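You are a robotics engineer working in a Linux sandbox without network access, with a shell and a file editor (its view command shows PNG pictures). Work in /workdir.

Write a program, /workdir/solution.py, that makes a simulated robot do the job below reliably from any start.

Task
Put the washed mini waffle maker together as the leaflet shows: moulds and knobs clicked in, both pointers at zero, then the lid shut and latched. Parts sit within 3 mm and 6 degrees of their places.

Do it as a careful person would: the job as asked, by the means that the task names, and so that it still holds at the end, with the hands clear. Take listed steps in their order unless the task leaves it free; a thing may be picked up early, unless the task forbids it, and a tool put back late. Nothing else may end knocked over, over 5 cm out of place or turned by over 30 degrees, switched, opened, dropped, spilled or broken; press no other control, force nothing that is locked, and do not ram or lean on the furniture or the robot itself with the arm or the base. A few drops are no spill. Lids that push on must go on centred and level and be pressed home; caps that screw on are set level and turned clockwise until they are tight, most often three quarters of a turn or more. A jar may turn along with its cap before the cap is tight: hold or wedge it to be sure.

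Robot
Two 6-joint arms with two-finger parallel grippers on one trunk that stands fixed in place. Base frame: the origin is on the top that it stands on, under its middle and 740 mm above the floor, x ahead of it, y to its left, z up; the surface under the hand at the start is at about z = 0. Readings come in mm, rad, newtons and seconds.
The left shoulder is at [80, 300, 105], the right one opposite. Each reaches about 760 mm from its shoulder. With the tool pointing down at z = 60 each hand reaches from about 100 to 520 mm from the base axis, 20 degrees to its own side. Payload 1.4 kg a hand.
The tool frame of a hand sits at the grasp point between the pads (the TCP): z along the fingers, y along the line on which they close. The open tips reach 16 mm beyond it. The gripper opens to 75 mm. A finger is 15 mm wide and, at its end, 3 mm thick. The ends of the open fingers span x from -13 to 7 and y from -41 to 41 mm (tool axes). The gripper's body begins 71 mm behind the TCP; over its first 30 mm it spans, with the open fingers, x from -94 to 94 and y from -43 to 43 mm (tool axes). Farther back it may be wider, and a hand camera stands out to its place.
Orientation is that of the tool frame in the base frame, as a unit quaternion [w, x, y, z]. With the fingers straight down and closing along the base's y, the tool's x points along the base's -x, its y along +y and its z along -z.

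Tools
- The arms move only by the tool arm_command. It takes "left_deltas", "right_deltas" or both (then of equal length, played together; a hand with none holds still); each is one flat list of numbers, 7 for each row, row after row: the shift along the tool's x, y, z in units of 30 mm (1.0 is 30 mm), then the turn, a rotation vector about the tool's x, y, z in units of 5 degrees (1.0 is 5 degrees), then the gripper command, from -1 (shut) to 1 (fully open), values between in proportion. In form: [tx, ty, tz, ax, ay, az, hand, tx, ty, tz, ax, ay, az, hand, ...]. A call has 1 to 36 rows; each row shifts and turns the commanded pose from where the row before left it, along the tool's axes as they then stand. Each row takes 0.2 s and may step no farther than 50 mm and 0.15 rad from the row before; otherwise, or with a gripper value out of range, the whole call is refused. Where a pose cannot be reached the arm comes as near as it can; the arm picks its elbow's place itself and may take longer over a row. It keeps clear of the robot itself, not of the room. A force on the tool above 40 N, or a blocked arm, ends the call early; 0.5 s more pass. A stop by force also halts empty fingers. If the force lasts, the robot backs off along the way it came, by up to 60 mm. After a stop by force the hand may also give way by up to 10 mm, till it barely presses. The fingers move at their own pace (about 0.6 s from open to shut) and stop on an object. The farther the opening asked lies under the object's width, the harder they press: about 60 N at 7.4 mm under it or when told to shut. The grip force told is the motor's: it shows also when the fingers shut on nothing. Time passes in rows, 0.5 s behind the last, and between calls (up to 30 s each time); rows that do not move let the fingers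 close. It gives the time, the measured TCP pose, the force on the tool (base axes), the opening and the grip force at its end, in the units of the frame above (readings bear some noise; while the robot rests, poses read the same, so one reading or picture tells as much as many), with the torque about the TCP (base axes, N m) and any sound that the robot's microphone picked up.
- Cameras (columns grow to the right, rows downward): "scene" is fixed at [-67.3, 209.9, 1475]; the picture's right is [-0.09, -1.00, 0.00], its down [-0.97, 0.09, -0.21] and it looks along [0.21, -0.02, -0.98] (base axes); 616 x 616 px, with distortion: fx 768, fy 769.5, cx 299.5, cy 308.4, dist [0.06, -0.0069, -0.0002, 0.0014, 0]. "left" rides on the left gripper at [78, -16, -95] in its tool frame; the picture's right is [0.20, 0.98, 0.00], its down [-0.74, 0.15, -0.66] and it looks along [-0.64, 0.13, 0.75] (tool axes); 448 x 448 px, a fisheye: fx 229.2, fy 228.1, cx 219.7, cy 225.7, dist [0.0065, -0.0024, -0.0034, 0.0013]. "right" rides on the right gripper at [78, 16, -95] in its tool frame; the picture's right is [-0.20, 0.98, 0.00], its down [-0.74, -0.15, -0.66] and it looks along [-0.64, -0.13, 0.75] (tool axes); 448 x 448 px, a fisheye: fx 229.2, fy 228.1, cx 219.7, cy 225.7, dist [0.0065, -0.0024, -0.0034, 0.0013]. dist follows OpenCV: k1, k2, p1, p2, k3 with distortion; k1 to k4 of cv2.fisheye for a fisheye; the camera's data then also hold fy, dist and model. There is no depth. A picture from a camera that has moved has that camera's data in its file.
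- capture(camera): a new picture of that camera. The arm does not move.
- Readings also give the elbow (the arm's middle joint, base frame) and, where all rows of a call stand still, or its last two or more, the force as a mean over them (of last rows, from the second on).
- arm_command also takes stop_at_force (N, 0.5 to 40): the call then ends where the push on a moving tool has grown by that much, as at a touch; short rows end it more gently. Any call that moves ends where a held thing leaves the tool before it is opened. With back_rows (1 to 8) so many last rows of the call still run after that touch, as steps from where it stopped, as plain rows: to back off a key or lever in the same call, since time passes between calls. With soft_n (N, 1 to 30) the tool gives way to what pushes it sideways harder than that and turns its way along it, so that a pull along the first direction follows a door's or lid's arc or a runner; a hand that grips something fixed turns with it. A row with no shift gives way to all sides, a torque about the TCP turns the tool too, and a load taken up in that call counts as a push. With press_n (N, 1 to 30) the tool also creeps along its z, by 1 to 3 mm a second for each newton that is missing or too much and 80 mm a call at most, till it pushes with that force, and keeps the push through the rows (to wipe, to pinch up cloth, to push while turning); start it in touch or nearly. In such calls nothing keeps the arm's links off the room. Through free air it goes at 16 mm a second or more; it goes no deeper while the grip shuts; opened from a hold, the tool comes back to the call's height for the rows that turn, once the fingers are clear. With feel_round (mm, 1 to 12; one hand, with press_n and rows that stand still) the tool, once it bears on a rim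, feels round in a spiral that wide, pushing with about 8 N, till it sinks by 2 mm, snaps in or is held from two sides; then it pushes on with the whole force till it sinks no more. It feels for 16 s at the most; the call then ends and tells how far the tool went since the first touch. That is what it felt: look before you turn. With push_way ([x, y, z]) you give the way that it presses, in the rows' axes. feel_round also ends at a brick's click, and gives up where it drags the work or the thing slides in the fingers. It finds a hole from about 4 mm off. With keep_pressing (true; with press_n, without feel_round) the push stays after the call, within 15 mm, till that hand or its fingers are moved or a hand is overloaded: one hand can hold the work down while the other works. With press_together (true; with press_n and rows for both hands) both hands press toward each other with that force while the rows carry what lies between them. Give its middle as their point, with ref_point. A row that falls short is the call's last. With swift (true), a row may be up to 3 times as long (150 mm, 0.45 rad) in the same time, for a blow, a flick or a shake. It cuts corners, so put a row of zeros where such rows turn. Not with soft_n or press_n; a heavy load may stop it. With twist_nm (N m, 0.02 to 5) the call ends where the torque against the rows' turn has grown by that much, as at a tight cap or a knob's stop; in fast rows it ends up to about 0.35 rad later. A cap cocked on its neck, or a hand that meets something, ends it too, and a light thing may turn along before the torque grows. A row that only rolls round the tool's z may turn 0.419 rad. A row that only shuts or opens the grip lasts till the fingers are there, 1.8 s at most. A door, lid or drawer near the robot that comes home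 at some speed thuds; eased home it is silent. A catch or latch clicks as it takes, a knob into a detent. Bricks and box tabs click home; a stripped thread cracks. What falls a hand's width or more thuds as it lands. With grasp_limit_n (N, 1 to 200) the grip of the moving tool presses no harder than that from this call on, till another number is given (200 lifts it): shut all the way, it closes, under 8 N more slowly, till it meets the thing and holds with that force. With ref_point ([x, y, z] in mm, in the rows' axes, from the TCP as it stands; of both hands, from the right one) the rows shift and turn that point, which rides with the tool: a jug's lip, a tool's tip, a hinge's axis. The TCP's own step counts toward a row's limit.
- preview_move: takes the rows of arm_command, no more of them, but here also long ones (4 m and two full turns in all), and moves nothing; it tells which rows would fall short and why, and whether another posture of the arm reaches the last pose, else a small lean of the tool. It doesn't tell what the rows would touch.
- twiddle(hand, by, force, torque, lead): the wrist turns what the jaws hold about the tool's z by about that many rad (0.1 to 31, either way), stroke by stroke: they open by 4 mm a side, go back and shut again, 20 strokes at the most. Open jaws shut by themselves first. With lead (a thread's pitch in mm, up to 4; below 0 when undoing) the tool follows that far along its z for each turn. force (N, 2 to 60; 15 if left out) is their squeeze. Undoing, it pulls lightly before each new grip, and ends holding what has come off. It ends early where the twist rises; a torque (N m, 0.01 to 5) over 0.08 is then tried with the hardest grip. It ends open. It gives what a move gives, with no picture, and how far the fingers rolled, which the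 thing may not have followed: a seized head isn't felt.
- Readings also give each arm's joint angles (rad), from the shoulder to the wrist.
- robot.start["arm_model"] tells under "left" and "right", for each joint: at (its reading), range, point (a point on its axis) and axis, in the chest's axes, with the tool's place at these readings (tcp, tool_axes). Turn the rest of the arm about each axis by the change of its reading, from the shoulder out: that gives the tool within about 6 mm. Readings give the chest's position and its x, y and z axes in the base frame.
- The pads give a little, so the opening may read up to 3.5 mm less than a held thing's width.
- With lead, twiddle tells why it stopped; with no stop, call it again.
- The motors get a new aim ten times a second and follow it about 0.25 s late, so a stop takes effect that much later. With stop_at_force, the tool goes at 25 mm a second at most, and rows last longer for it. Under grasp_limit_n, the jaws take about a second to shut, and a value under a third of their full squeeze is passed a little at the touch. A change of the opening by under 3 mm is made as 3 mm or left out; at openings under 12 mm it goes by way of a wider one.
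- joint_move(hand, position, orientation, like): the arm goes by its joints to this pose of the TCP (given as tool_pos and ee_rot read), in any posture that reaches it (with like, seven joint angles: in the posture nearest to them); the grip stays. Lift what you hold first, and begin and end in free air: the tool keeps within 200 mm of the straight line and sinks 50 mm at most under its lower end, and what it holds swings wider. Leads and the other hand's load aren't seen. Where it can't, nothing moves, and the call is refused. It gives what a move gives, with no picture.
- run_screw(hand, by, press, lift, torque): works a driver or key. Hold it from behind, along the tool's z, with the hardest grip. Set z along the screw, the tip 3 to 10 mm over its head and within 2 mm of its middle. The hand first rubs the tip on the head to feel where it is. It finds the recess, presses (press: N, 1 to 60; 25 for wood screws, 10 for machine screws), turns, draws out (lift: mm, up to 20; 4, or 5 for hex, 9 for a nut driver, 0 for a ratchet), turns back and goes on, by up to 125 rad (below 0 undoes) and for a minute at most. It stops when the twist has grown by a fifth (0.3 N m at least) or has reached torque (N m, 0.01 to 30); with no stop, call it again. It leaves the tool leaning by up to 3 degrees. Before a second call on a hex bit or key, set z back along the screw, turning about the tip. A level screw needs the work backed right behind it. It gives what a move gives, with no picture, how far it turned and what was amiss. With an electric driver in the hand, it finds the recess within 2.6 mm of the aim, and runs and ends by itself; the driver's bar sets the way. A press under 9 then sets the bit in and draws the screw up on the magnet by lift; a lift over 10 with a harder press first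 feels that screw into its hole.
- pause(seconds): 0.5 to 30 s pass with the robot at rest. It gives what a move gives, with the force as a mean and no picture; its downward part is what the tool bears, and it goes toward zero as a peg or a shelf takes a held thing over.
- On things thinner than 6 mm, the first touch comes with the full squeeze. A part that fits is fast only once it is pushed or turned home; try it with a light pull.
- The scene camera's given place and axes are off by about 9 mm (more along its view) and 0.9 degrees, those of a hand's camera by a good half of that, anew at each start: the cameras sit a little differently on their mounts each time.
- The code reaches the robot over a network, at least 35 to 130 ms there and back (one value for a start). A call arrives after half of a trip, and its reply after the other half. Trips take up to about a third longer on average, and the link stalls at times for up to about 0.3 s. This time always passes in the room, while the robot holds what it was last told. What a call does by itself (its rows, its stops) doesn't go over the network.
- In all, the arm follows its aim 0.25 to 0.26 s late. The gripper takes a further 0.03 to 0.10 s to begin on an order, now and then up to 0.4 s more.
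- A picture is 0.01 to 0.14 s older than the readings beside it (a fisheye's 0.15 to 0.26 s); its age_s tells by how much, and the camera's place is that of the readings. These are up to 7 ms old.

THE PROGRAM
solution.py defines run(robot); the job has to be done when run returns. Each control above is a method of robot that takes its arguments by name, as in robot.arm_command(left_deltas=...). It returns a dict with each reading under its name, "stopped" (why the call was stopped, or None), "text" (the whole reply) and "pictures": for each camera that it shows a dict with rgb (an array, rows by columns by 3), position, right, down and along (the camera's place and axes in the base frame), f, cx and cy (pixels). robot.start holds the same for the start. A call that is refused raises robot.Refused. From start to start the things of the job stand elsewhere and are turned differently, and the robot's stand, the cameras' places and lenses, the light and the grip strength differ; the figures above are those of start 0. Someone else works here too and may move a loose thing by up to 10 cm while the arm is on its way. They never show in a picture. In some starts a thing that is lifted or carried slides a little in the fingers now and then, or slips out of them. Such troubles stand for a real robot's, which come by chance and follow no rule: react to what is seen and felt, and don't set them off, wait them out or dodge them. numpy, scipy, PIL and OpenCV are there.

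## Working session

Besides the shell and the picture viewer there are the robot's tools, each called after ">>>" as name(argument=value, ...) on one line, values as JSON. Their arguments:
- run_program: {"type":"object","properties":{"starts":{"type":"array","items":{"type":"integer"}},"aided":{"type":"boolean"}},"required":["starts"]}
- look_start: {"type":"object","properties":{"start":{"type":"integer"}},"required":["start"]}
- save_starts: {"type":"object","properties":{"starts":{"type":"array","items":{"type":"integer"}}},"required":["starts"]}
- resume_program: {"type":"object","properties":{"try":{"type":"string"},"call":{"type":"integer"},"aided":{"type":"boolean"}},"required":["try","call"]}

Start 0 reads:
t: 0.0
left_tool_pos: [398.1, 291.8, 115.3]
left_ee_rot: [-0.002, -0.004, 1.0, -0.01]
left_wrist_force: [-0.1, 0.3, -0.3]
left_ft_torque: [0.01, -0.01, -0.01]
left_gripper_width: 75.0
left_finger_force: 0.0
left_joint angles: [0.012, 0.435, 0.0, 1.333, 1.377, 1.552, 0.017]
left_elbow: [191.0, 298.1, 344.9]
right_tool_pos: [399.6, -291.6, 122.6]
right_ee_rot: [-0.003, 0.001, 1.0, 0.011]
right_wrist_force: [-0.2, 0.5, -0.1]
right_ft_torque: [0.02, 0.02, 0.02]
right_gripper_width: 75.0
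right_finger_force: 0.1
right_joint angles: [0.012, 0.445, 0.0, 1.288, 1.414, 1.548, 0.014]
right_elbow: [194.0, -298.0, 343.1]
chest position: [-0.0, 0.2, 105.1]
chest axes: [[1.0, 0.0, 0.0], [0.0, 1.0, 0.0], [0.0, 0.0, 1.0]]
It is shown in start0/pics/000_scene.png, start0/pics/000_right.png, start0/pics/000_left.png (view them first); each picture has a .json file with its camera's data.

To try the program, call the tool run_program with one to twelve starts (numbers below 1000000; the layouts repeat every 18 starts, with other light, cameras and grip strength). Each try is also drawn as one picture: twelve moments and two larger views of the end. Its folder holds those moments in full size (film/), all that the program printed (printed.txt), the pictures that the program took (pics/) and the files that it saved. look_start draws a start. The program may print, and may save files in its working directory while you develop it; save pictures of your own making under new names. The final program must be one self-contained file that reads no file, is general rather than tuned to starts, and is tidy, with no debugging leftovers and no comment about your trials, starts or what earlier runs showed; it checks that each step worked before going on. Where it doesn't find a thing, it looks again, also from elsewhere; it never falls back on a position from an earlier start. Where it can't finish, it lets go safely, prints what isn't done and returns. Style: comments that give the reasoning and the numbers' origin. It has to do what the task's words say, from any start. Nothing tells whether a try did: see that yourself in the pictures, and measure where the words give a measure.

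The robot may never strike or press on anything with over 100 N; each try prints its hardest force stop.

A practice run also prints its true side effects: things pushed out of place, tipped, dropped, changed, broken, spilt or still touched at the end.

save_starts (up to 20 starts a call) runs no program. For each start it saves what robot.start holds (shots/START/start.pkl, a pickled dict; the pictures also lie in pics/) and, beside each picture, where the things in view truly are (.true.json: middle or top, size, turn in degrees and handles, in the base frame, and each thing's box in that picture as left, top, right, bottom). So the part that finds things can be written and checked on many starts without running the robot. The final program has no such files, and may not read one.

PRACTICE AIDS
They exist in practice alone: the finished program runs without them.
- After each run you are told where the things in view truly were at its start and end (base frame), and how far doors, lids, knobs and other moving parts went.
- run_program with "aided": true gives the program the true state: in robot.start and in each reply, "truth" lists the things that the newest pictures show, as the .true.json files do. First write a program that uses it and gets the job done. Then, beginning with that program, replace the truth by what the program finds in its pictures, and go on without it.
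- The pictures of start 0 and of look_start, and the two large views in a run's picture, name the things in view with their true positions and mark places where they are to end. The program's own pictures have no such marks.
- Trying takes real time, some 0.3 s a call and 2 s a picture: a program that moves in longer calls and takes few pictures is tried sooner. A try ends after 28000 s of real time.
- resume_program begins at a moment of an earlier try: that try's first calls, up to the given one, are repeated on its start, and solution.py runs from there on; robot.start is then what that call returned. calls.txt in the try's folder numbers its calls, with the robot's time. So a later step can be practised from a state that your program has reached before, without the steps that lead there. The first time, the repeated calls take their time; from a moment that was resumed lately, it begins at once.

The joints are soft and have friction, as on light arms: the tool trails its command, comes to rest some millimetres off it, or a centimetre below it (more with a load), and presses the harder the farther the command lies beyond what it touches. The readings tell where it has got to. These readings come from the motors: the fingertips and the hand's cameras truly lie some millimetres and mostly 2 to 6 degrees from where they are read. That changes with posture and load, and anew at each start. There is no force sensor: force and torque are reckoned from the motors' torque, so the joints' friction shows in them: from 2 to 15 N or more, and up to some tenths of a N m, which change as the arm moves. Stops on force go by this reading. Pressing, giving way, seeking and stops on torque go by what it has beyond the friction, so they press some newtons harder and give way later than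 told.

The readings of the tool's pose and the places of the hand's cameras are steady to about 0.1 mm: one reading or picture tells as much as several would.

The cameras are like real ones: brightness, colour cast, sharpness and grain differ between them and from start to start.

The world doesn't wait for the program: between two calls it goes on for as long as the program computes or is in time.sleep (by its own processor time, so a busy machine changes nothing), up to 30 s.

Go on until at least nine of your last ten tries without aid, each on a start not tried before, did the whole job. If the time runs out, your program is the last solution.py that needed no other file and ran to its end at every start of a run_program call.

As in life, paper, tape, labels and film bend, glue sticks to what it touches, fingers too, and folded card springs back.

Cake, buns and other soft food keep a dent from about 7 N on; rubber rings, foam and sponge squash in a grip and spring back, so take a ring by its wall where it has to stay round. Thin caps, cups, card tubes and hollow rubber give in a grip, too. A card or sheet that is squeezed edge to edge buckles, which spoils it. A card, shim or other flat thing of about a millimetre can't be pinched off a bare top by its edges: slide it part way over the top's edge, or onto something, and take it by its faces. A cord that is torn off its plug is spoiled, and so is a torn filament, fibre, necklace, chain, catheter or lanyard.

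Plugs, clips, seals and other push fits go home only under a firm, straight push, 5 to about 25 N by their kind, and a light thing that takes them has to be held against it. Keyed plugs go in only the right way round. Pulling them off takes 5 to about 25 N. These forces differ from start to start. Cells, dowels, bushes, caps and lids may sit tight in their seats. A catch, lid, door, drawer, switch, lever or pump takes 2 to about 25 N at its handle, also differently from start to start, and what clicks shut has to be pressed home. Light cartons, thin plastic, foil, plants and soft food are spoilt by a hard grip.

```bash
cd /workdir; ls -laR . | head -50; cat start0/pics/*.json; nproc; free -g; python3 -V; pip list 2>/dev/null
```

```text
.:
total 16
drwxr-xr-x  4 agent agent 4096 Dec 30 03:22 .
drwxr-xr-x 22 root  root  4096 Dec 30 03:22 ..
drwxr-xr-x  2 agent agent 4096 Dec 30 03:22 pics
drwxr-xr-x  3 agent agent 4096 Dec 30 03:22 start0

./pics:
total 8
drwxr-xr-x 2 agent agent 4096 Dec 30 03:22 .
drwxr-xr-x 4 agent agent 4096 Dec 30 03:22 ..

./start0:
total 12
drwxr-xr-x 3 agent agent 4096 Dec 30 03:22 .
drwxr-xr-x 4 agent agent 4096 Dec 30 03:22 ..
drwxr-xr-x 2 agent agent 4096 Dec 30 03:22 pics

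./start0/pics:
total 1108
drwxr-xr-x 2 agent agent   4096 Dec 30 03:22 .
drwxr-xr-x 3 agent agent   4096 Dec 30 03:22 ..
-rw-r--r-- 1 agent agent    273 Jan  1  1970 000_left.json
-rw-r--r-- 1 agent agent 316198 Jan  1  1970 000_left.png
-rw-r--r-- 1 agent agent    273 Jan  1  1970 000_right.json
-rw-r--r-- 1 agent agent 261691 Jan  1  1970 000_right.png
-rw-r--r-- 1 agent agent    273 Jan  1  1970 000_scene.json
-rw-r--r-- 1 agent agent 532251 Jan  1  1970 000_scene.png
{"position": [320.4, 276.7, 211.6], "right": [-0.2099, 0.9776, -0.0187], "down": [0.7393, 0.1711, 0.6513], "along": [0.6398, 0.1229, -0.7587], "f": 229.2, "cx": 219.7, "cy": 225.7, "fy": 228.1, "dist": [0.0065, -0.0024, -0.0034, 0.0013], "model": "fisheye", "age_s": 0.211}{"position": [321.8, -278.5, 218.5], "right": [0.2043, 0.9787, 0.0213], "down": [0.743, -0.1692, 0.6476], "along": [0.6374, -0.1165, -0.7616], "f": 229.2, "cx": 219.7, "cy": 225.7, "fy": 228.1, "dist": [0.0065, -0.0024, -0.0034, 0.0013], "model": "fisheye", "age_s": 0.241}{"position": [-67.3, 209.9, 1475.0], "right": [-0.0941, -0.9956, 0.0], "down": [-0.9735, 0.092, -0.2095], "along": [0.2086, -0.0197, -0.9778], "f": 768.0, "cx": 299.5, "cy": 308.4, "fy": 769.5, "dist": [0.06, -0.0069, -0.0002, 0.0014, 0], "model": "radial", "age_s": 0.042}2
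               total        used        free      shared  buff/cache   available
Mem:               3           0           3           0           0           3
Swap:              0           0           0
Python 3.13.15
```

View /workdir/start0/pics/000_scene.png

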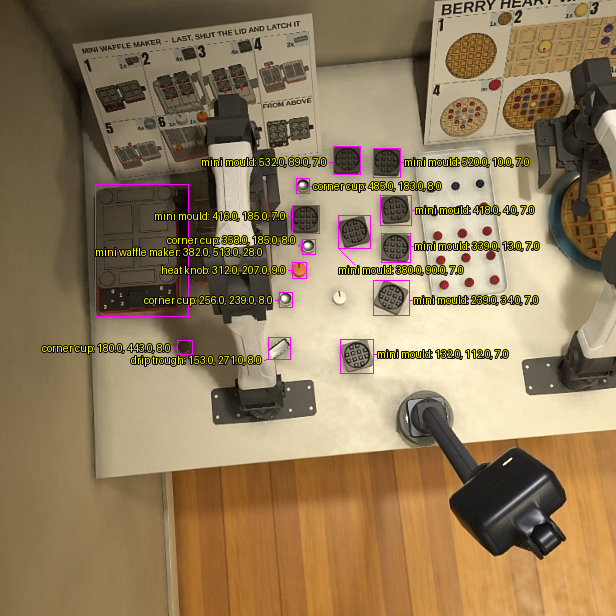

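View /workdir/start0/pics/000_right.png

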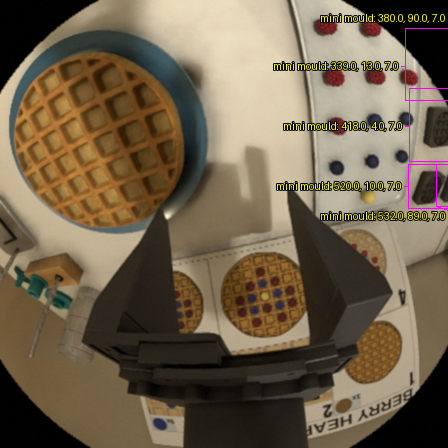

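View /workdir/start0/pics/000_left.png

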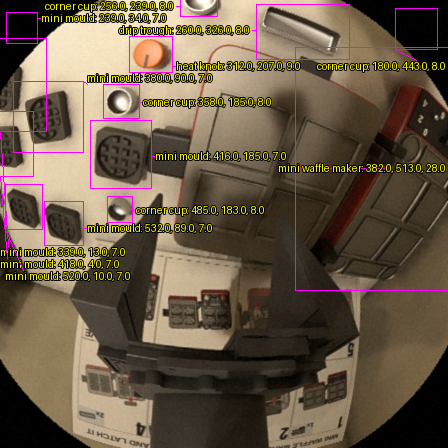

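>>> save_starts(starts=[0,1,2,3,4,5,6,7,8,9,10,11,12,13,14,15,16,17])

```text
shots/0: start.pkl, pics/000_scene.true.json, pics/000_right.true.json, pics/000_left.true.json
shots/1: start.pkl, pics/000_scene.true.json, pics/000_right.true.json, pics/000_left.true.json
shots/2: start.pkl, pics/000_scene.true.json, pics/000_right.true.json, pics/000_left.true.json
shots/3: start.pkl, pics/000_scene.true.json, pics/000_right.true.json, pics/000_left.true.json
shots/4: start.pkl, pics/000_scene.true.json, pics/000_right.true.json, pics/000_left.true.json
shots/5: start.pkl, pics/000_scene.true.json, pics/000_right.true.json, pics/000_left.true.json
shots/6: start.pkl, pics/000_scene.true.json, pics/000_right.true.json, pics/000_left.true.json
shots/7: start.pkl, pics/000_scene.true.json, pics/000_right.true.json, pics/000_left.true.json
shots/8: start.pkl, pics/000_scene.true.json, pics/000_right.true.json, pics/000_left.true.json
shots/9: start.pkl, pics/000_scene.true.json, pics/000_right.true.json, pics/000_left.true.json
shots/10: start.pkl, pics/000_scene.true.json, pics/000_right.true.json, pics/000_left.true.json
shots/11: start.pkl, pics/000_scene.true.json, pics/000_right.true.json, pics/000_left.true.json
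shots/12: start.pkl, pics/000_scene.true.json, pics/000_right.true.json, pics/000_left.true.json
shots/13: start.pkl, pics/000_scene.true.json, pics/000_right.true.json, pics/000_left.true.json
shots/14: start.pkl, pics/000_scene.true.json, pics/000_right.true.json, pics/000_left.true.json
shots/15: start.pkl, pics/000_scene.true.json, pics/000_right.true.json, pics/000_left.true.json
shots/16: start.pkl, pics/000_scene.true.json, pics/000_right.true.json, pics/000_left.true.json
shots/17: start.pkl, pics/000_scene.true.json, pics/000_right.true.json, pics/000_left.true.json
```

>>> look_start(start=1)

```text
t: 0.0
left_tool_pos: [400.1, 292.6, 115.9]
left_ee_rot: [0.003, -0.005, 1.0, -0.01]
left_wrist_force: [0.3, 0.0, 0.2]
left_ft_torque: [0.01, -0.03, 0.0]
left_gripper_width: 75.0
left_finger_force: 0.1
left_joint angles: [0.009, 0.433, 0.0, 1.332, 1.37, 1.552, 0.019]
left_elbow: [190.9, 299.1, 344.9]
right_tool_pos: [399.0, -293.2, 122.7]
right_ee_rot: [-0.004, -0.008, 1.0, 0.011]
right_wrist_force: [-0.6, 0.4, 0.0]
right_ft_torque: [0.03, -0.03, -0.02]
right_gripper_width: 75.0
right_finger_force: 0.1
right_joint angles: [0.01, 0.445, 0.0, 1.29, 1.417, 1.548, -0.005]
right_elbow: [194.0, -299.2, 343.0]
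chest position: [0.3, -0.1, 105.1]
chest axes: [[1.0, 0.0, 0.0], [0.0, 1.0, 0.0], [0.0, 0.0, 1.0]]
pictures: runs/002_start1/pics/000_scene.png, runs/002_start1/pics/000_right.png, runs/002_start1/pics/000_left.png
```

```bash
cd /workdir; ls -R shots/0; cat shots/0/pics/000_scene.true.json; echo; cat shots/0/pics/000_left.true.json; echo; python3 -c "
import pickle
s=pickle.load(open('shots/0/start.pkl','rb'))
for k,v in s.items():
    if k=='pictures':
        for c,p in v.items():
            print(c,{a:(b if a!='rgb' else b.shape) for a,b in p.items()})
    else: print(k,repr(v))
"; python3 -c "
import numpy, scipy, cv2, PIL; print(numpy.__version__, scipy.__version__, cv2.__version__, PIL.__version__)"; python3 -c "help('modules')" | head -100; which gcc g++ cc
```

```text
shots/0:
pics
start.pkl

shots/0/pics:
000_left.json
000_left.png
000_left.true.json
000_right.json
000_right.png
000_right.true.json
000_scene.json
000_scene.png
000_scene.true.json
{"time_s": 0.0, "things": [{"name": "mini waffle maker", "centre": [382.0, 513.0, 28.0], "size": [177.0, 256.0, 55.0], "yaw": -92.0, "tilt": 0, "foot_top_z": [0.0, 56.0], "box": [95, 184, 188, 316]}, {"name": "drip trough", "centre": [260.0, 326.0, 8.0], "size": [68.0, 22.0, 15.0], "yaw": -91.0, "tilt": 0, "foot_top_z": [0.0, 15.0]}, {"name": "drip trough", "centre": [153.0, 271.0, 8.0], "size": [68.0, 22.0, 15.0], "yaw": -58.0, "tilt": 0, "foot_top_z": [0.0, 15.0], "box": [268, 337, 290, 359]}, {"name": "corner cup", "centre": [180.0, 443.0, 8.0], "size": [26.0, 26.0, 16.0], "yaw": -62.0, "tilt": 0, "foot_top_z": [0.0, 16.0], "box": [177, 340, 192, 354]}, {"name": "corner cup", "centre": [256.0, 239.0, 8.0], "size": [26.0, 26.0, 16.0], "yaw": -72.0, "tilt": 0, "foot_top_z": [0.0, 16.0], "box": [279, 292, 292, 307]},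 {"name": "corner cup", "centre": [358.0, 185.0, 8.0], "size": [26.0, 26.0, 16.0], "yaw": -87.0, "tilt": 0, "foot_top_z": [0.0, 16.0], "box": [302, 239, 315, 254]}, {"name": "corner cup", "centre": [485.0, 183.0, 8.0], "size": [26.0, 26.0, 16.0], "yaw": -100.0, "tilt": 0, "foot_top_z": [0.0, 16.0], "box": [296, 178, 309, 193]}, {"name": "mini mould", "centre": [132.0, 112.0, 7.0], "size": [54.0, 54.0, 14.0], "yaw": -80.0, "tilt": 0, "foot_top_z": [0.0, 14.0], "box": [340, 339, 373, 373]}, {"name": "mini mould", "centre": [239.0, 34.0, 7.0], "size": [54.0, 54.0, 14.0], "yaw": -120.0, "tilt": 0, "foot_top_z": [0.0, 14.0], "box": [373, 280, 409, 315]}, {"name": "mini mould", "centre": [416.0, 185.0, 7.0], "size": [54.0, 54.0, 14.0], "yaw": -95.0, "tilt": 0, "foot_top_z": [0.0, 14.0], "box": [292, 205, 319, 233]}, {"name": "mini mould", "centre": [339.0, 13.0, 7.0], "size": [54.0, 54.0, 14.0], "yaw": -100.0, "tilt": 0, "foot_top_z": [0.0, 14.0], "box": [381, 233, 410, 262]}, {"name": "mini mould", "centre": [380.0, 90.0, 7.0], "size": [54.0, 54.0, 14.0], "yaw": -81.0, "tilt": 0, "foot_top_z": [0.0, 14.0], "box": [338, 215, 370, 248]}, {"name": "mini mould", "centre": [418.0, 4.0, 7.0], "size": [54.0, 54.0, 14.0], "yaw": -90.0, "tilt": 0, "foot_top_z": [0.0, 14.0], "box": [380, 195, 411, 225]}, {"name": "mini mould", "centre": [532.0, 89.0, 7.0], "size": [54.0, 54.0, 14.0], "yaw": -96.0, "tilt": 0, "foot_top_z": [0.0, 14.0], "box": [333, 146, 360, 174]}, {"name": "mini mould", "centre": [520.0, 10.0, 7.0], "size": [54.0, 54.0, 14.0], "yaw": -98.0, "tilt": 0, "foot_top_z": [0.0, 14.0], "box": [373, 148, 400, 177]}, {"name": "heat knob", "centre": [312.0, 207.0, 9.0], "size": [27.0, 27.0, 18.0], "yaw": -92.0, "tilt": 0, "foot_top_z": [0.0, 18.0], "box": [292, 262, 306, 278]}]}
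{"time_s": 0.0, "things": [{"name": "mini waffle maker", "centre": [382.0, 513.0, 28.0], "size": [177.0, 256.0, 55.0], "yaw": -92.0, "tilt": 0, "foot_top_z": [0.0, 56.0], "box": [295, 47, 478, 290]}, {"name": "drip trough", "centre": [260.0, 326.0, 8.0], "size": [68.0, 22.0, 15.0], "yaw": -91.0, "tilt": 0, "foot_top_z": [0.0, 15.0], "box": [256, 4, 349, 59]}, {"name": "drip trough", "centre": [153.0, 271.0, 8.0], "size": [68.0, 22.0, 15.0], "yaw": -58.0, "tilt": 0, "foot_top_z": [0.0, 15.0]}, {"name": "corner cup", "centre": [180.0, 443.0, 8.0], "size": [26.0, 26.0, 16.0], "yaw": -62.0, "tilt": 0, "foot_top_z": [0.0, 16.0], "box": [395, 8, 437, 49]}, {"name": "corner cup", "centre": [256.0, 239.0, 8.0], "size": [26.0, 26.0, 16.0], "yaw": -72.0, "tilt": 0, "foot_top_z": [0.0, 16.0], "box": [180, -16, 217, 16]}, {"name": "corner cup", "centre": [358.0, 185.0, 8.0], "size": [26.0, 26.0, 16.0], "yaw": -87.0, "tilt": 0, "foot_top_z": [0.0, 16.0], "box": [103, 84, 139, 118]}, {"name": "corner cup", "centre": [485.0, 183.0, 8.0], "size": [26.0, 26.0, 16.0], "yaw": -100.0, "tilt": 0, "foot_top_z": [0.0, 16.0], "box": [107, 196, 132, 222]}, {"name": "mini mould", "centre": [132.0, 112.0, 7.0], "size": [54.0, 54.0, 14.0], "yaw": -80.0, "tilt": 0, "foot_top_z": [0.0, 14.0]}, {"name": "mini mould", "centre": [239.0, 34.0, 7.0], "size": [54.0, 54.0, 14.0], "yaw": -120.0, "tilt": 0, "foot_top_z": [0.0, 14.0], "box": [6, 12, 37, 43]}, {"name": "mini mould", "centre": [416.0, 185.0, 7.0], "size": [54.0, 54.0, 14.0], "yaw": -95.0, "tilt": 0, "foot_top_z": [0.0, 14.0], "box": [90, 120, 151, 188]}, {"name": "mini mould", "centre": [339.0, 13.0, 7.0], "size": [54.0, 54.0, 14.0], "yaw": -100.0, "tilt": 0, "foot_top_z": [0.0, 14.0], "box": [-29, 38, 46, 131]}, {"name": "mini mould", "centre":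 [380.0, 90.0, 7.0], "size": [54.0, 54.0, 14.0], "yaw": -81.0, "tilt": 0, "foot_top_z": [0.0, 14.0], "box": [13, 81, 83, 152]}, {"name": "mini mould", "centre": [418.0, 4.0, 7.0], "size": [54.0, 54.0, 14.0], "yaw": -90.0, "tilt": 0, "foot_top_z": [0.0, 14.0], "box": [-19, 111, 33, 176]}, {"name": "mini mould", "centre": [532.0, 89.0, 7.0], "size": [54.0, 54.0, 14.0], "yaw": -96.0, "tilt": 0, "foot_top_z": [0.0, 14.0], "box": [44, 201, 83, 245]}, {"name": "mini mould", "centre": [520.0, 10.0, 7.0], "size": [54.0, 54.0, 14.0], "yaw": -98.0, "tilt": 0, "foot_top_z": [0.0, 14.0], "box": [5, 184, 42, 229]}, {"name": "heat knob", "centre": [312.0, 207.0, 9.0], "size": [27.0, 27.0, 18.0], "yaw": -92.0, "tilt": 0, "foot_top_z": [0.0, 18.0], "box": [129, 36, 172, 72]}]}
stopped None
text 't: 0.0\nleft_tool_pos: [398.1, 291.8, 115.3]\nleft_ee_rot: [-0.002, -0.004, 1.0, -0.01]\nleft_wrist_force: [-0.1, 0.3, -0.3]\nleft_ft_torque: [0.01, -0.01, -0.01]\nleft_gripper_width: 75.0\nleft_finger_force: 0.0\nleft_joint angles: [0.012, 0.435, 0.0, 1.333, 1.377, 1.552, 0.017]\nleft_elbow: [191.0, 298.1, 344.9]\nright_tool_pos: [399.6, -291.6, 122.6]\nright_ee_rot: [-0.003, 0.001, 1.0, 0.011]\nright_wrist_force: [-0.2, 0.5, -0.1]\nright_ft_torque: [0.02, 0.02, 0.02]\nright_gripper_width: 75.0\nright_finger_force: 0.1\nright_joint angles: [0.012, 0.445, 0.0, 1.288, 1.414, 1.548, 0.014]\nright_elbow: [194.0, -298.0, 343.1]\nchest position: [-0.0, 0.2, 105.1]\nchest axes: [[1.0, 0.0, 0.0], [0.0, 1.0, 0.0], [0.0, 0.0, 1.0]]'
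t 0.0
left_tool_pos [398.1, 291.8, 115.3]
left_ee_rot [-0.002, -0.004, 1.0, -0.01]
left_wrist_force [-0.1, 0.3, -0.3]
left_ft_torque [0.01, -0.01, -0.01]
left_gripper_width 75.0
left_finger_force 0.0
left_joint angles [0.012, 0.435, 0.0, 1.333, 1.377, 1.552, 0.017]
left_elbow [191.0, 298.1, 344.9]
right_tool_pos [399.6, -291.6, 122.6]
right_ee_rot [-0.003, 0.001, 1.0, 0.011]
right_wrist_force [-0.2, 0.5, -0.1]
right_ft_torque [0.02, 0.02, 0.02]
right_gripper_width 75.0
right_finger_force 0.1
right_joint angles [0.012, 0.445, 0.0, 1.288, 1.414, 1.548, 0.014]
right_elbow [194.0, -298.0, 343.1]
chest position [-0.0, 0.2, 105.1]
chest axes [[1.0, 0.0, 0.0], [0.0, 1.0, 0.0], [0.0, 0.0, 1.0]]
scene {'position': array([ -67.3,  209.9, 1475. ]), 'right': array([-0.0941, -0.9956,  0.    ]), 'down': array([-0.9735,  0.092 , -0.2095]), 'along': array([ 0.2086, -0.0197, -0.9778]), 'f': 768.0, 'cx': 299.5, 'cy': 308.4, 'fy': 769.5, 'dist': array([ 0.06  , -0.0069, -0.0002,  0.0014,  0.    ]), 'model': 'radial', 'age_s': 0.042, 'rgb': (616, 616, 3)}
right {'position': array([ 321.8, -278.5,  218.5]), 'right': array([0.2043, 0.9787, 0.0213]), 'down': array([ 0.743 , -0.1692,  0.6476]), 'along': array([ 0.6374, -0.1165, -0.7616]), 'f': 229.2, 'cx': 219.7, 'cy': 225.7, 'fy': 228.1, 'dist': array([ 0.0065, -0.0024, -0.0034,  0.0013]), 'model': 'fisheye', 'age_s': 0.241, 'rgb': (448, 448, 3)}
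left {'position': array([320.4, 276.7, 211.6]), 'right': array([-0.2099,  0.9776, -0.0187]), 'down': array([0.7393, 0.1711, 0.6513]), 'along': array([ 0.6398,  0.1229, -0.7587]), 'f': 229.2, 'cx': 219.7, 'cy': 225.7, 'fy': 228.1, 'dist': array([ 0.0065, -0.0024, -0.0034,  0.0013]), 'model': 'fisheye', 'age_s': 0.211, 'rgb': (448, 448, 3)}
arm_model {'left': {'at': [0.01169, 0.43389, 0.0, 1.3343, 1.37654, 1.55073, 0.01815], 'range': [[-2.58309, 3.01942], [-1.53589, 2.05949], [0.0, 0.0], [0.03491, 3.05433], [-1.53589, 1.53589], [0.03491, 3.10669], [-2.05949, 2.05949]], 'point': [[60.0, 300.0, -40.9], [80.0, 299.7, 0.0], [80.0, 299.7, 0.0], [191.0, 298.4, 239.6], [443.0, 295.5, 250.4], [482.2, 295.1, 176.2], [442.6, 294.8, 141.1]], 'axis': [[0.0, 0.0, -1.0], [0.0117, 0.9999, 0.0], [0.0, 0.0, 0.0], [0.0117, 0.9999, 0.0], [0.0117, 0.9999, 0.0], [0.9999, -0.0117, -0.0031], [0.0033, 0.02, 0.9998]], 'slides': [False, False, False, False, False, False, False], 'tcp': [398.2, 291.9, 10.3], 'tool_axes': [[-1.0, -0.0065, 0.0035], [-0.0066, 0.9998, -0.02], [-0.0033, -0.02, -0.9998]]}, 'right': {'at': [0.01134, 0.44576, 0.0, 1.2884, 1.41459, 1.54793, 0.01326], 'range': [[-2.58309, 3.01942], [-1.53589, 2.05949], [0.0, 0.0], [0.03491, 3.05433], [-1.53589, 1.53589], [0.03491, 3.10669], [-2.05949, 2.05949]], 'point': [[60.0, -300.0, -40.9], [80.0, -299.7, 0.0], [80.0, -299.7, 0.0], [193.8, -298.5, 238.2], [445.3, -295.6, 257.6], [484.3, -295.2, 183.3], [444.5, -294.8, 148.3]], 'axis': [[0.0, 0.0, 1.0], [-0.0114, 0.9999, 0.0], [0.0, 0.0, 0.0], [-0.0114, 0.9999, 0.0], [-0.0114, 0.9999, 0.0], [-0.9999, -0.0114, 0.007], [-0.0073, 0.0228, -0.9997]], 'slides': [False, False, False, False, False, False, False], 'tcp': [399.6, -291.7, 17.7], 'tool_axes': [[-1.0, 0.0018, 0.0073], [0.002, 0.9997, 0.0228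], [-0.0073, 0.0228, -0.9997]]}}
2.3.5 1.16.1 4.12.0 12.3.0

Please wait a moment while I gather a list of all available modules...

OpenGL              _stat               fcntl               readline
PIL                 _statistics         filecmp             reprlib
__future__          _string             fileinput           resource
__hello__           _strptime           fnmatch             rlcompleter
__phello__          _struct             fractions           robot_link
_abc                _suggestions        fsspec              runpy
_aix_support        _symtable           ftplib              sched
_android_support    _sysconfig          functools           scipy
_apple_support      _sysconfigdata__linux_x86_64-linux-gnu gc                  secrets
_ast                _testbuffer         genericpath         select
_asyncio            _testcapi           getopt              selectors
_bisect             _testclinic         getpass             shelve
_blake2             _testclinic_limited gettext             shlex
_bz2                _testexternalinspection glfw                shutil
_codecs             _testimportmultiple glob                signal
_codecs_cn          _testinternalcapi   graphlib            site
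_codecs_hk          _testlimitedcapi    grp                 smtplib
_codecs_iso2022     _testmultiphase     gzip                socket
_codecs_jp          _testsinglephase    hashlib             socketserver
_codecs_kr          _thread             heapq               sqlite3
_codecs_tw          _threading_local    hmac                sre_compile
_collections        _tokenize           html                sre_constants
_collections_abc    _tracemalloc        http                sre_parse
_colorize           _typing             idlelib             ssl
_compat_pickle      _uuid               imaplib             stat
_compression        _warnings           importlib           statistics
_contextvars        _weakref            importlib_resources string
_csv                _weakrefset         inspect             stringprep
_ctypes             _xxtestfuzz         io                  struct
_ctypes_test        _zoneinfo           ipaddress           subprocess
_curses             abc                 itertools           symtable
_curses_panel       absl                json                sys
_datetime           antigravity         keyword             sysconfig
_dbm                argparse            linecache           syslog
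_decimal            array               locale              tabnanny
_elementtree        ast                 logging             tarfile
_functools          asyncio             lzma                tempfile
_gdbm               atexit              mailbox             termios
_hashlib            base64              marshal             test
_heapq              bdb                 math                textwrap
_imp                binascii            mimetypes           this
_interpchannels     bisect              mmap                threading
_interpqueues       builtins            modulefinder        time
_interpreters       bz2                 mujoco              timeit
_io                 cProfile            multiprocessing     tkinter
_ios_support        calendar            netrc               token
_json               cmath               ntpath              tokenize
_locale             cmd                 nturl2path          tomllib
_lsprof             code                numbers             trace
_lzma               codecs              numpy               traceback
_markupbase         codeop              opcode              tracemalloc
_md5                collections         operator            tty
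_multibytecodec     colorsys            optparse            turtle
_multiprocessing    compileall          os                  turtledemo
_opcode             concurrent          pathlib             types
_opcode_metadata    configparser        pdb                 typing
_operator           contextlib          pickle              typing_extensions
_osx_support        contextvars         pickletools         unicodedata
_pickle             copy                pkgutil             unittest
_posixshmem         copyreg             platform            urllib
_posixsubprocess    csv                 plistlib            uuid
_py_abc             ctypes              poplib              venv
_pydatetime         curses              posix               warnings
_pydecimal          cv2                 posixpath           wave
_pyio               dataclasses         pprint              weakref
_pylong             datetime            profile             webbrowser
_pyrepl             dbm                 pstats              wsgiref
_queue              decimal             pty                 xml
_random             difflib             pwd                 xmlrpc
_sha1               dis                 py_compile          xxlimited
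_sha2               doctest             pyclbr              xxlimited_35
_sha3               email               pydoc               xxsubtype
_signal             encodings           pydoc_data          zipapp
_sitebuiltins       ensurepip           pyexpat             zipfile
_socket             enum                queue               zipimport
_sqlite3            errno               quopri              zipp
_sre                etils               random              zlib
_ssl                faulthandler        re                  zoneinfo

Enter any module name to get more help.  Or, type "modules spam" to search
for modules whose name or summary contain the string "spam".
which: no gcc in (/usr/local/sbin:/usr/local/bin:/usr/sbin:/usr/bin:/sbin:/bin)
which: no g++ in (/usr/local/sbin:/usr/local/bin:/usr/sbin:/usr/bin:/sbin:/bin)
which: no cc in (/usr/local/sbin:/usr/local/bin:/usr/sbin:/usr/bin:/sbin:/bin)
```

View /workdir/runs/002_start1/pics/000_scene.png

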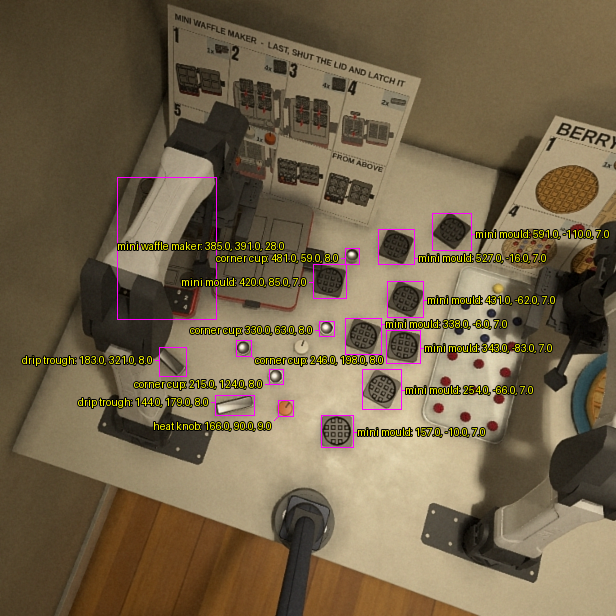

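```bash
cd /workdir; mkdir -p dev v; cat > dev/mont.py <<'E'
import pickle, numpy as np, cv2, json
from PIL import Image
ims=[]
for s in range(18):
    st=pickle.load(open(f'shots/{s}/start.pkl','rb'))
    ims.append(st['pictures']['scene']['rgb'])
    p=st['pictures']['scene']
    print(s,p['position'],p['right'],p['along'],p['f'],p['rgb'].shape, st['pictures']['left']['f'],st['pictures']['left']['rgb'].shape,st['left_tool_pos'],st['right_tool_pos'])
    T=json.load(open(f'shots/{s}/pics/000_scene.true.json'))['things']
    print('   ',' | '.join(f"{t['name'].split()[-1]} {t['centre'][0]:.0f},{t['centre'][1]:.0f},{t['yaw']:.0f}" for t in T))
for k in range(3):
    Image.fromarray(np.vstack([np.hstack([cv2.resize(i,(616,616)) for i in ims[6*k+3*r:6*k+3*r+3]]) for r in range(2)])).save(f'v/scenes{k}.png')
E
python3 dev/mont.py
```

```text
0 [ -67.3  209.9 1475. ] [-0.0941 -0.9956  0.    ] [ 0.2086 -0.0197 -0.9778] 768.0 (616, 616, 3) 229.2 (448, 448, 3) [398.1, 291.8, 115.3] [399.6, -291.6, 122.6]
    maker 382,513,-92 | trough 260,326,-91 | trough 153,271,-58 | cup 180,443,-62 | cup 256,239,-72 | cup 358,185,-87 | cup 485,183,-100 | mould 132,112,-80 | mould 239,34,-120 | mould 416,185,-95 | mould 339,13,-100 | mould 380,90,-81 | mould 418,4,-90 | mould 532,89,-96 | mould 520,10,-98 | knob 312,207,-92
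1 [ 110.5   47.8 1068.7] [ 0.3061 -0.952   0.    ] [ 0.2243  0.0721 -0.9718] 565.5 (616, 616, 3) 229.2 (448, 448, 3) [400.1, 292.6, 115.9] [399.0, -293.2, 122.7]
    maker 385,391,-82 | trough 183,321,-114 | trough 144,179,-58 | cup 246,198,-52 | cup 215,124,-80 | cup 330,63,-72 | cup 481,59,-103 | mould 157,-10,-73 | mould 254,-66,-101 | mould 338,-6,-92 | mould 343,-83,-83 | mould 420,85,-85 | mould 431,-62,-97 | mould 527,-16,-94 | mould 591,-110,-110 | knob 166,90,-110
2 [-152.7 -434.5  786.4] [ 0.8232 -0.5677  0.    ] [ 0.4167  0.6043 -0.6791] 680.8 (616, 616, 3) 229.2 (448, 448, 3) [399.3, 292.6, 106.3] [399.2, -293.5, 123.4]
    maker 359,398,-81 | trough 169,285,-91 | trough 275,162,-74 | cup 206,182,-66 | cup 123,168,-78 | cup 330,85,-94 | cup 491,65,-102 | mould 140,70,-105 | mould 136,-92,-105 | mould 334,-15,-93 | mould 249,-17,-78 | mould 422,87,-64 | mould 384,-99,-103 | mould 567,3,-105 | mould 464,-44,-94 | knob 230,94,-95
3 [ -74.9   99.2 1079.8] [ 0.184  -0.9829  0.    ] [ 0.3619  0.0678 -0.9297] 531.7 (616, 616, 3) 229.2 (448, 448, 3) [399.5, 291.8, 115.1] [399.6, -293.0, 122.7]
    maker 389,508,-93 | trough 265,339,-80 | trough 163,243,-107 | cup 174,451,-64 | cup 223,263,-51 | cup 260,204,-85 | cup 383,216,-79 | mould 145,125,-98 | mould 223,61,-93 | mould 325,80,-91 | mould 334,1,-90 | mould 402,94,-81 | mould 410,2,-93 | mould 501,81,-78 | mould 606,11,-73 | knob 331,168,-61
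4 [ 103.2  257.  1092.8] [-0.4294 -0.9031  0.    ] [ 0.1531 -0.0728 -0.9855] 641.0 (616, 616, 3) 229.2 (448, 448, 3) [399.5, 293.2, 115.0] [399.6, -293.1, 122.0]
    maker 390,415,-87 | trough 274,220,-91 | trough 281,134,-98 | cup 202,230,-65 | cup 225,130,-58 | cup 442,109,-97 | cup 411,35,-91 | mould 166,36,-93 | mould 155,-100,-117 | mould 258,-9,-70 | mould 272,-102,-91 | mould 430,-26,-88 | mould 408,-99,-84 | mould 553,-19,-93 | mould 518,-97,-102 | knob 356,1,-66
5 [-169.4 -420.9  726.5] [ 0.7903 -0.6127  0.    ] [ 0.463   0.5973 -0.6549] 736.4 (616, 616, 3) 229.2 (448, 448, 3) [399.9, 292.8, 115.6] [400.7, -292.3, 122.4]
    maker 361,416,-87 | trough 176,295,-116 | trough 267,146,-86 | cup 254,212,-77 | cup 207,219,-102 | cup 340,63,-117 | cup 423,133,-86 | mould 151,-4,-99 | mould 258,-98,-93 | mould 240,-19,-100 | mould 340,-102,-89 | mould 410,50,-111 | mould 428,-63,-96 | mould 607,3,-82 | mould 529,-82,-105 | knob 190,160,-73
6 [ -43.7   66.8 1062.8] [ 0.2584 -0.966   0.    ] [ 0.3688  0.0986 -0.9242] 526.1 (616, 616, 3) 229.2 (448, 448, 3) [399.1, 292.7, 115.9] [399.3, -291.7, 123.2]
    maker 382,488,-92 | trough 185,434,-89 | trough 146,312,-88 | cup 226,325,-70 | cup 163,203,-56 | cup 257,243,-62 | cup 485,194,-94 | mould 264,93,-90 | mould 132,120,-101 | mould 409,163,-99 | mould 327,10,-82 | mould 383,86,-94 | mould 415,8,-93 | mould 495,99,-87 | mould 584,63,-76 | knob 229,187,-72
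7 [ -82.4  324.3 1384.5] [-0.385  -0.9229  0.    ] [ 0.259  -0.108  -0.9598] 831.3 (616, 616, 3) 229.2 (448, 448, 3) [400.6, 292.8, 115.2] [399.3, -293.4, 122.1]
    maker 354,390,-81 | trough 267,227,-90 | trough 266,131,-96 | cup 173,211,-67 | cup 200,114,-92 | cup 327,80,-68 | cup 495,82,-100 | mould 149,14,-92 | mould 146,-82,-103 | mould 254,-40,-61 | mould 338,-56,-104 | mould 425,-12,-81 | mould 418,-96,-90 | mould 576,-35,-90 | mould 491,-96,-87 | knob 215,36,-57
8 [-151.4  137.5 1072.9] [ 0.0396 -0.9992  0.    ] [ 0.3623  0.0144 -0.932 ] 579.5 (616, 616, 3) 229.2 (448, 448, 3) [398.8, 291.6, 115.4] [399.0, -292.9, 122.5]
    maker 374,480,-84 | trough 195,428,-88 | trough 162,248,-79 | cup 124,453,-54 | cup 247,281,-65 | cup 243,225,-84 | cup 492,127,-119 | mould 143,110,-68 | mould 256,39,-88 | mould 343,93,-95 | mould 347,-3,-92 | mould 419,112,-79 | mould 428,1,-91 | mould 572,82,-97 | mould 580,-10,-92 | knob 211,122,-90
9 [-188.3   92.5 1388.7] [ 0.0952 -0.9955  0.    ] [ 0.3535  0.0338 -0.9348] 766.6 (616, 616, 3) 229.2 (448, 448, 3) [399.3, 292.2, 109.6] [400.8, -292.7, 122.3]
    maker 373,486,-92 | trough 174,448,-115 | trough 158,309,-94 | cup 212,331,-88 | cup 238,246,-127 | cup 339,144,-96 | cup 498,189,-93 | mould 150,134,-62 | mould 161,19,-66 | mould 276,79,-96 | mould 288,5,-93 | mould 407,139,-116 | mould 399,45,-113 | mould 582,121,-104 | mould 569,28,-120 | knob 183,206,-118
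10 [ -76.  -441.1  738.8] [ 0.8516 -0.5241  0.    ] [ 0.3946  0.6411 -0.6582] 662.9 (616, 616, 3) 229.2 (448, 448, 3) [398.9, 292.1, 115.4] [400.6, -292.8, 122.6]
    maker 371,412,-88 | trough 264,232,-95 | trough 135,220,-57 | cup 328,112,-114 | cup 188,107,-86 | cup 462,118,-76 | cup 497,61,-117 | mould 127,34,-67 | mould 181,-80,-113 | mould 328,-22,-95 | mould 323,-102,-90 | mould 413,42,-60 | mould 418,-67,-97 | mould 576,-5,-63 | mould 583,-114,-110 | knob 107,154,-99
11 [-124.4   77.1 1426.7] [ 0.1304 -0.9915  0.    ] [ 0.2863  0.0376 -0.9574] 777.8 (616, 616, 3) 229.2 (448, 448, 3) [399.5, 293.1, 115.3] [399.8, -292.5, 122.8]
    maker 388,477,-92 | trough 202,415,-98 | trough 261,221,-92 | cup 139,417,-118 | cup 175,299,-110 | cup 373,187,-101 | cup 446,165,-111 | mould 208,92,-82 | mould 196,14,-97 | mould 337,77,-99 | mould 333,4,-90 | mould 432,83,-88 | mould 423,7,-91 | mould 625,100,-101 | mould 537,71,-124 | knob 215,184,-100
12 [  83.4  114.3 1140.4] [ 0.2073 -0.9783  0.    ] [ 0.1891  0.0401 -0.9811] 545.4 (616, 616, 3) 229.2 (448, 448, 3) [400.5, 291.4, 115.8] [399.4, -292.3, 122.2]
    maker 367,491,-77 | trough 267,327,-90 | trough 157,322,-104 | cup 138,447,-83 | cup 205,229,-109 | cup 358,196,-115 | cup 467,193,-111 | mould 128,160,-66 | mould 188,54,-79 | mould 304,86,-105 | mould 344,-1,-93 | mould 411,97,-101 | mould 416,17,-89 | mould 489,90,-97 | mould 602,18,-81 | knob 211,156,-96
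13 [ -56.   167.3 1406.8] [-0.1324 -0.9912  0.    ] [ 0.2229 -0.0298 -0.9744] 831.3 (616, 616, 3) 229.2 (448, 448, 3) [398.9, 292.6, 112.8] [399.0, -293.0, 123.0]
    maker 396,391,-88 | trough 180,344,-113 | trough 284,183,-72 | cup 184,229,-86 | cup 253,261,-89 | cup 307,100,-89 | cup 392,91,-59 | mould 153,27,-110 | mould 258,-86,-86 | mould 324,-7,-93 | mould 343,-85,-83 | mould 429,-16,-93 | mould 419,-96,-91 | mould 592,-29,-126 | mould 495,-90,-85 | knob 220,62,-88
14 [-222.7 -856.3 1430. ] [ 0.8776 -0.4794  0.    ] [ 0.3252  0.5953 -0.7347] 831.3 (616, 616, 3) 229.2 (448, 448, 3) [400.0, 293.6, 114.8] [399.9, -293.2, 122.5]
    maker 391,471,-90 | trough 167,386,-78 | trough 263,252,-81 | cup 221,405,-70 | cup 201,315,-119 | cup 332,154,-80 | cup 534,141,-106 | mould 142,183,-77 | mould 144,80,-105 | mould 278,80,-91 | mould 305,9,-88 | mould 423,116,-82 | mould 421,0,-94 | mould 633,125,-84 | mould 539,4,-85 | knob 227,178,-55
15 [-200.2  291.5 1385.3] [-0.2006 -0.9797  0.    ] [ 0.3197 -0.0655 -0.9453] 770.4 (616, 616, 3) 229.2 (448, 448, 3) [396.2, 292.6, 116.1] [399.5, -292.6, 122.5]
    maker 352,510,-84 | trough 168,452,-83 | trough 263,247,-92 | cup 175,386,-84 | cup 326,122,-110 | cup 473,158,-74 | mould 156,132,-91 | mould 216,8,-55 | mould 400,195,-110 | mould 315,41,-99 | mould 421,90,-96 | mould 409,3,-81 | mould 509,79,-85 | mould 612,3,-119 | knob 154,250,-119 | knob 251,146,-119
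16 [ -82.5  275.8 1357.7] [-0.3023 -0.9532  0.    ] [ 0.3142 -0.0996 -0.9441] 831.3 (616, 616, 3) 229.2 (448, 448, 3) [398.4, 291.7, 115.9] [399.7, -292.0, 122.8]
    maker 391,408,-92 | trough 213,355,-102 | trough 265,199,-92 | cup 304,124,-94 | cup 237,135,-88 | cup 323,60,-95 | cup 521,79,-86 | mould 135,34,-72 | mould 225,-7,-89 | mould 339,-16,-81 | mould 337,-101,-91 | mould 431,-14,-85 | mould 412,-99,-79 | mould 403,70,-58 | mould 562,-50,-104 | knob 117,176,-118
17 [ 127.7  126.1 1080.1] [ 0.1856 -0.9826  0.    ] [ 0.128   0.0242 -0.9915] 512.1 (616, 616, 3) 229.2 (448, 448, 3) [396.3, 291.7, 116.8] [400.3, -292.7, 122.2]
    maker 381,409,-85 | trough 275,254,-87 | trough 270,133,-96 | cup 183,214,-122 | cup 175,96,-98 | cup 440,93,-122 | cup 365,115,-100 | mould 182,-14,-79 | mould 170,-112,-68 | mould 341,-16,-102 | mould 333,-96,-90 | mould 421,15,-93 | mould 414,-95,-83 | mould 546,-13,-85 | mould 642,-68,-112 | knob 224,55,-111
```

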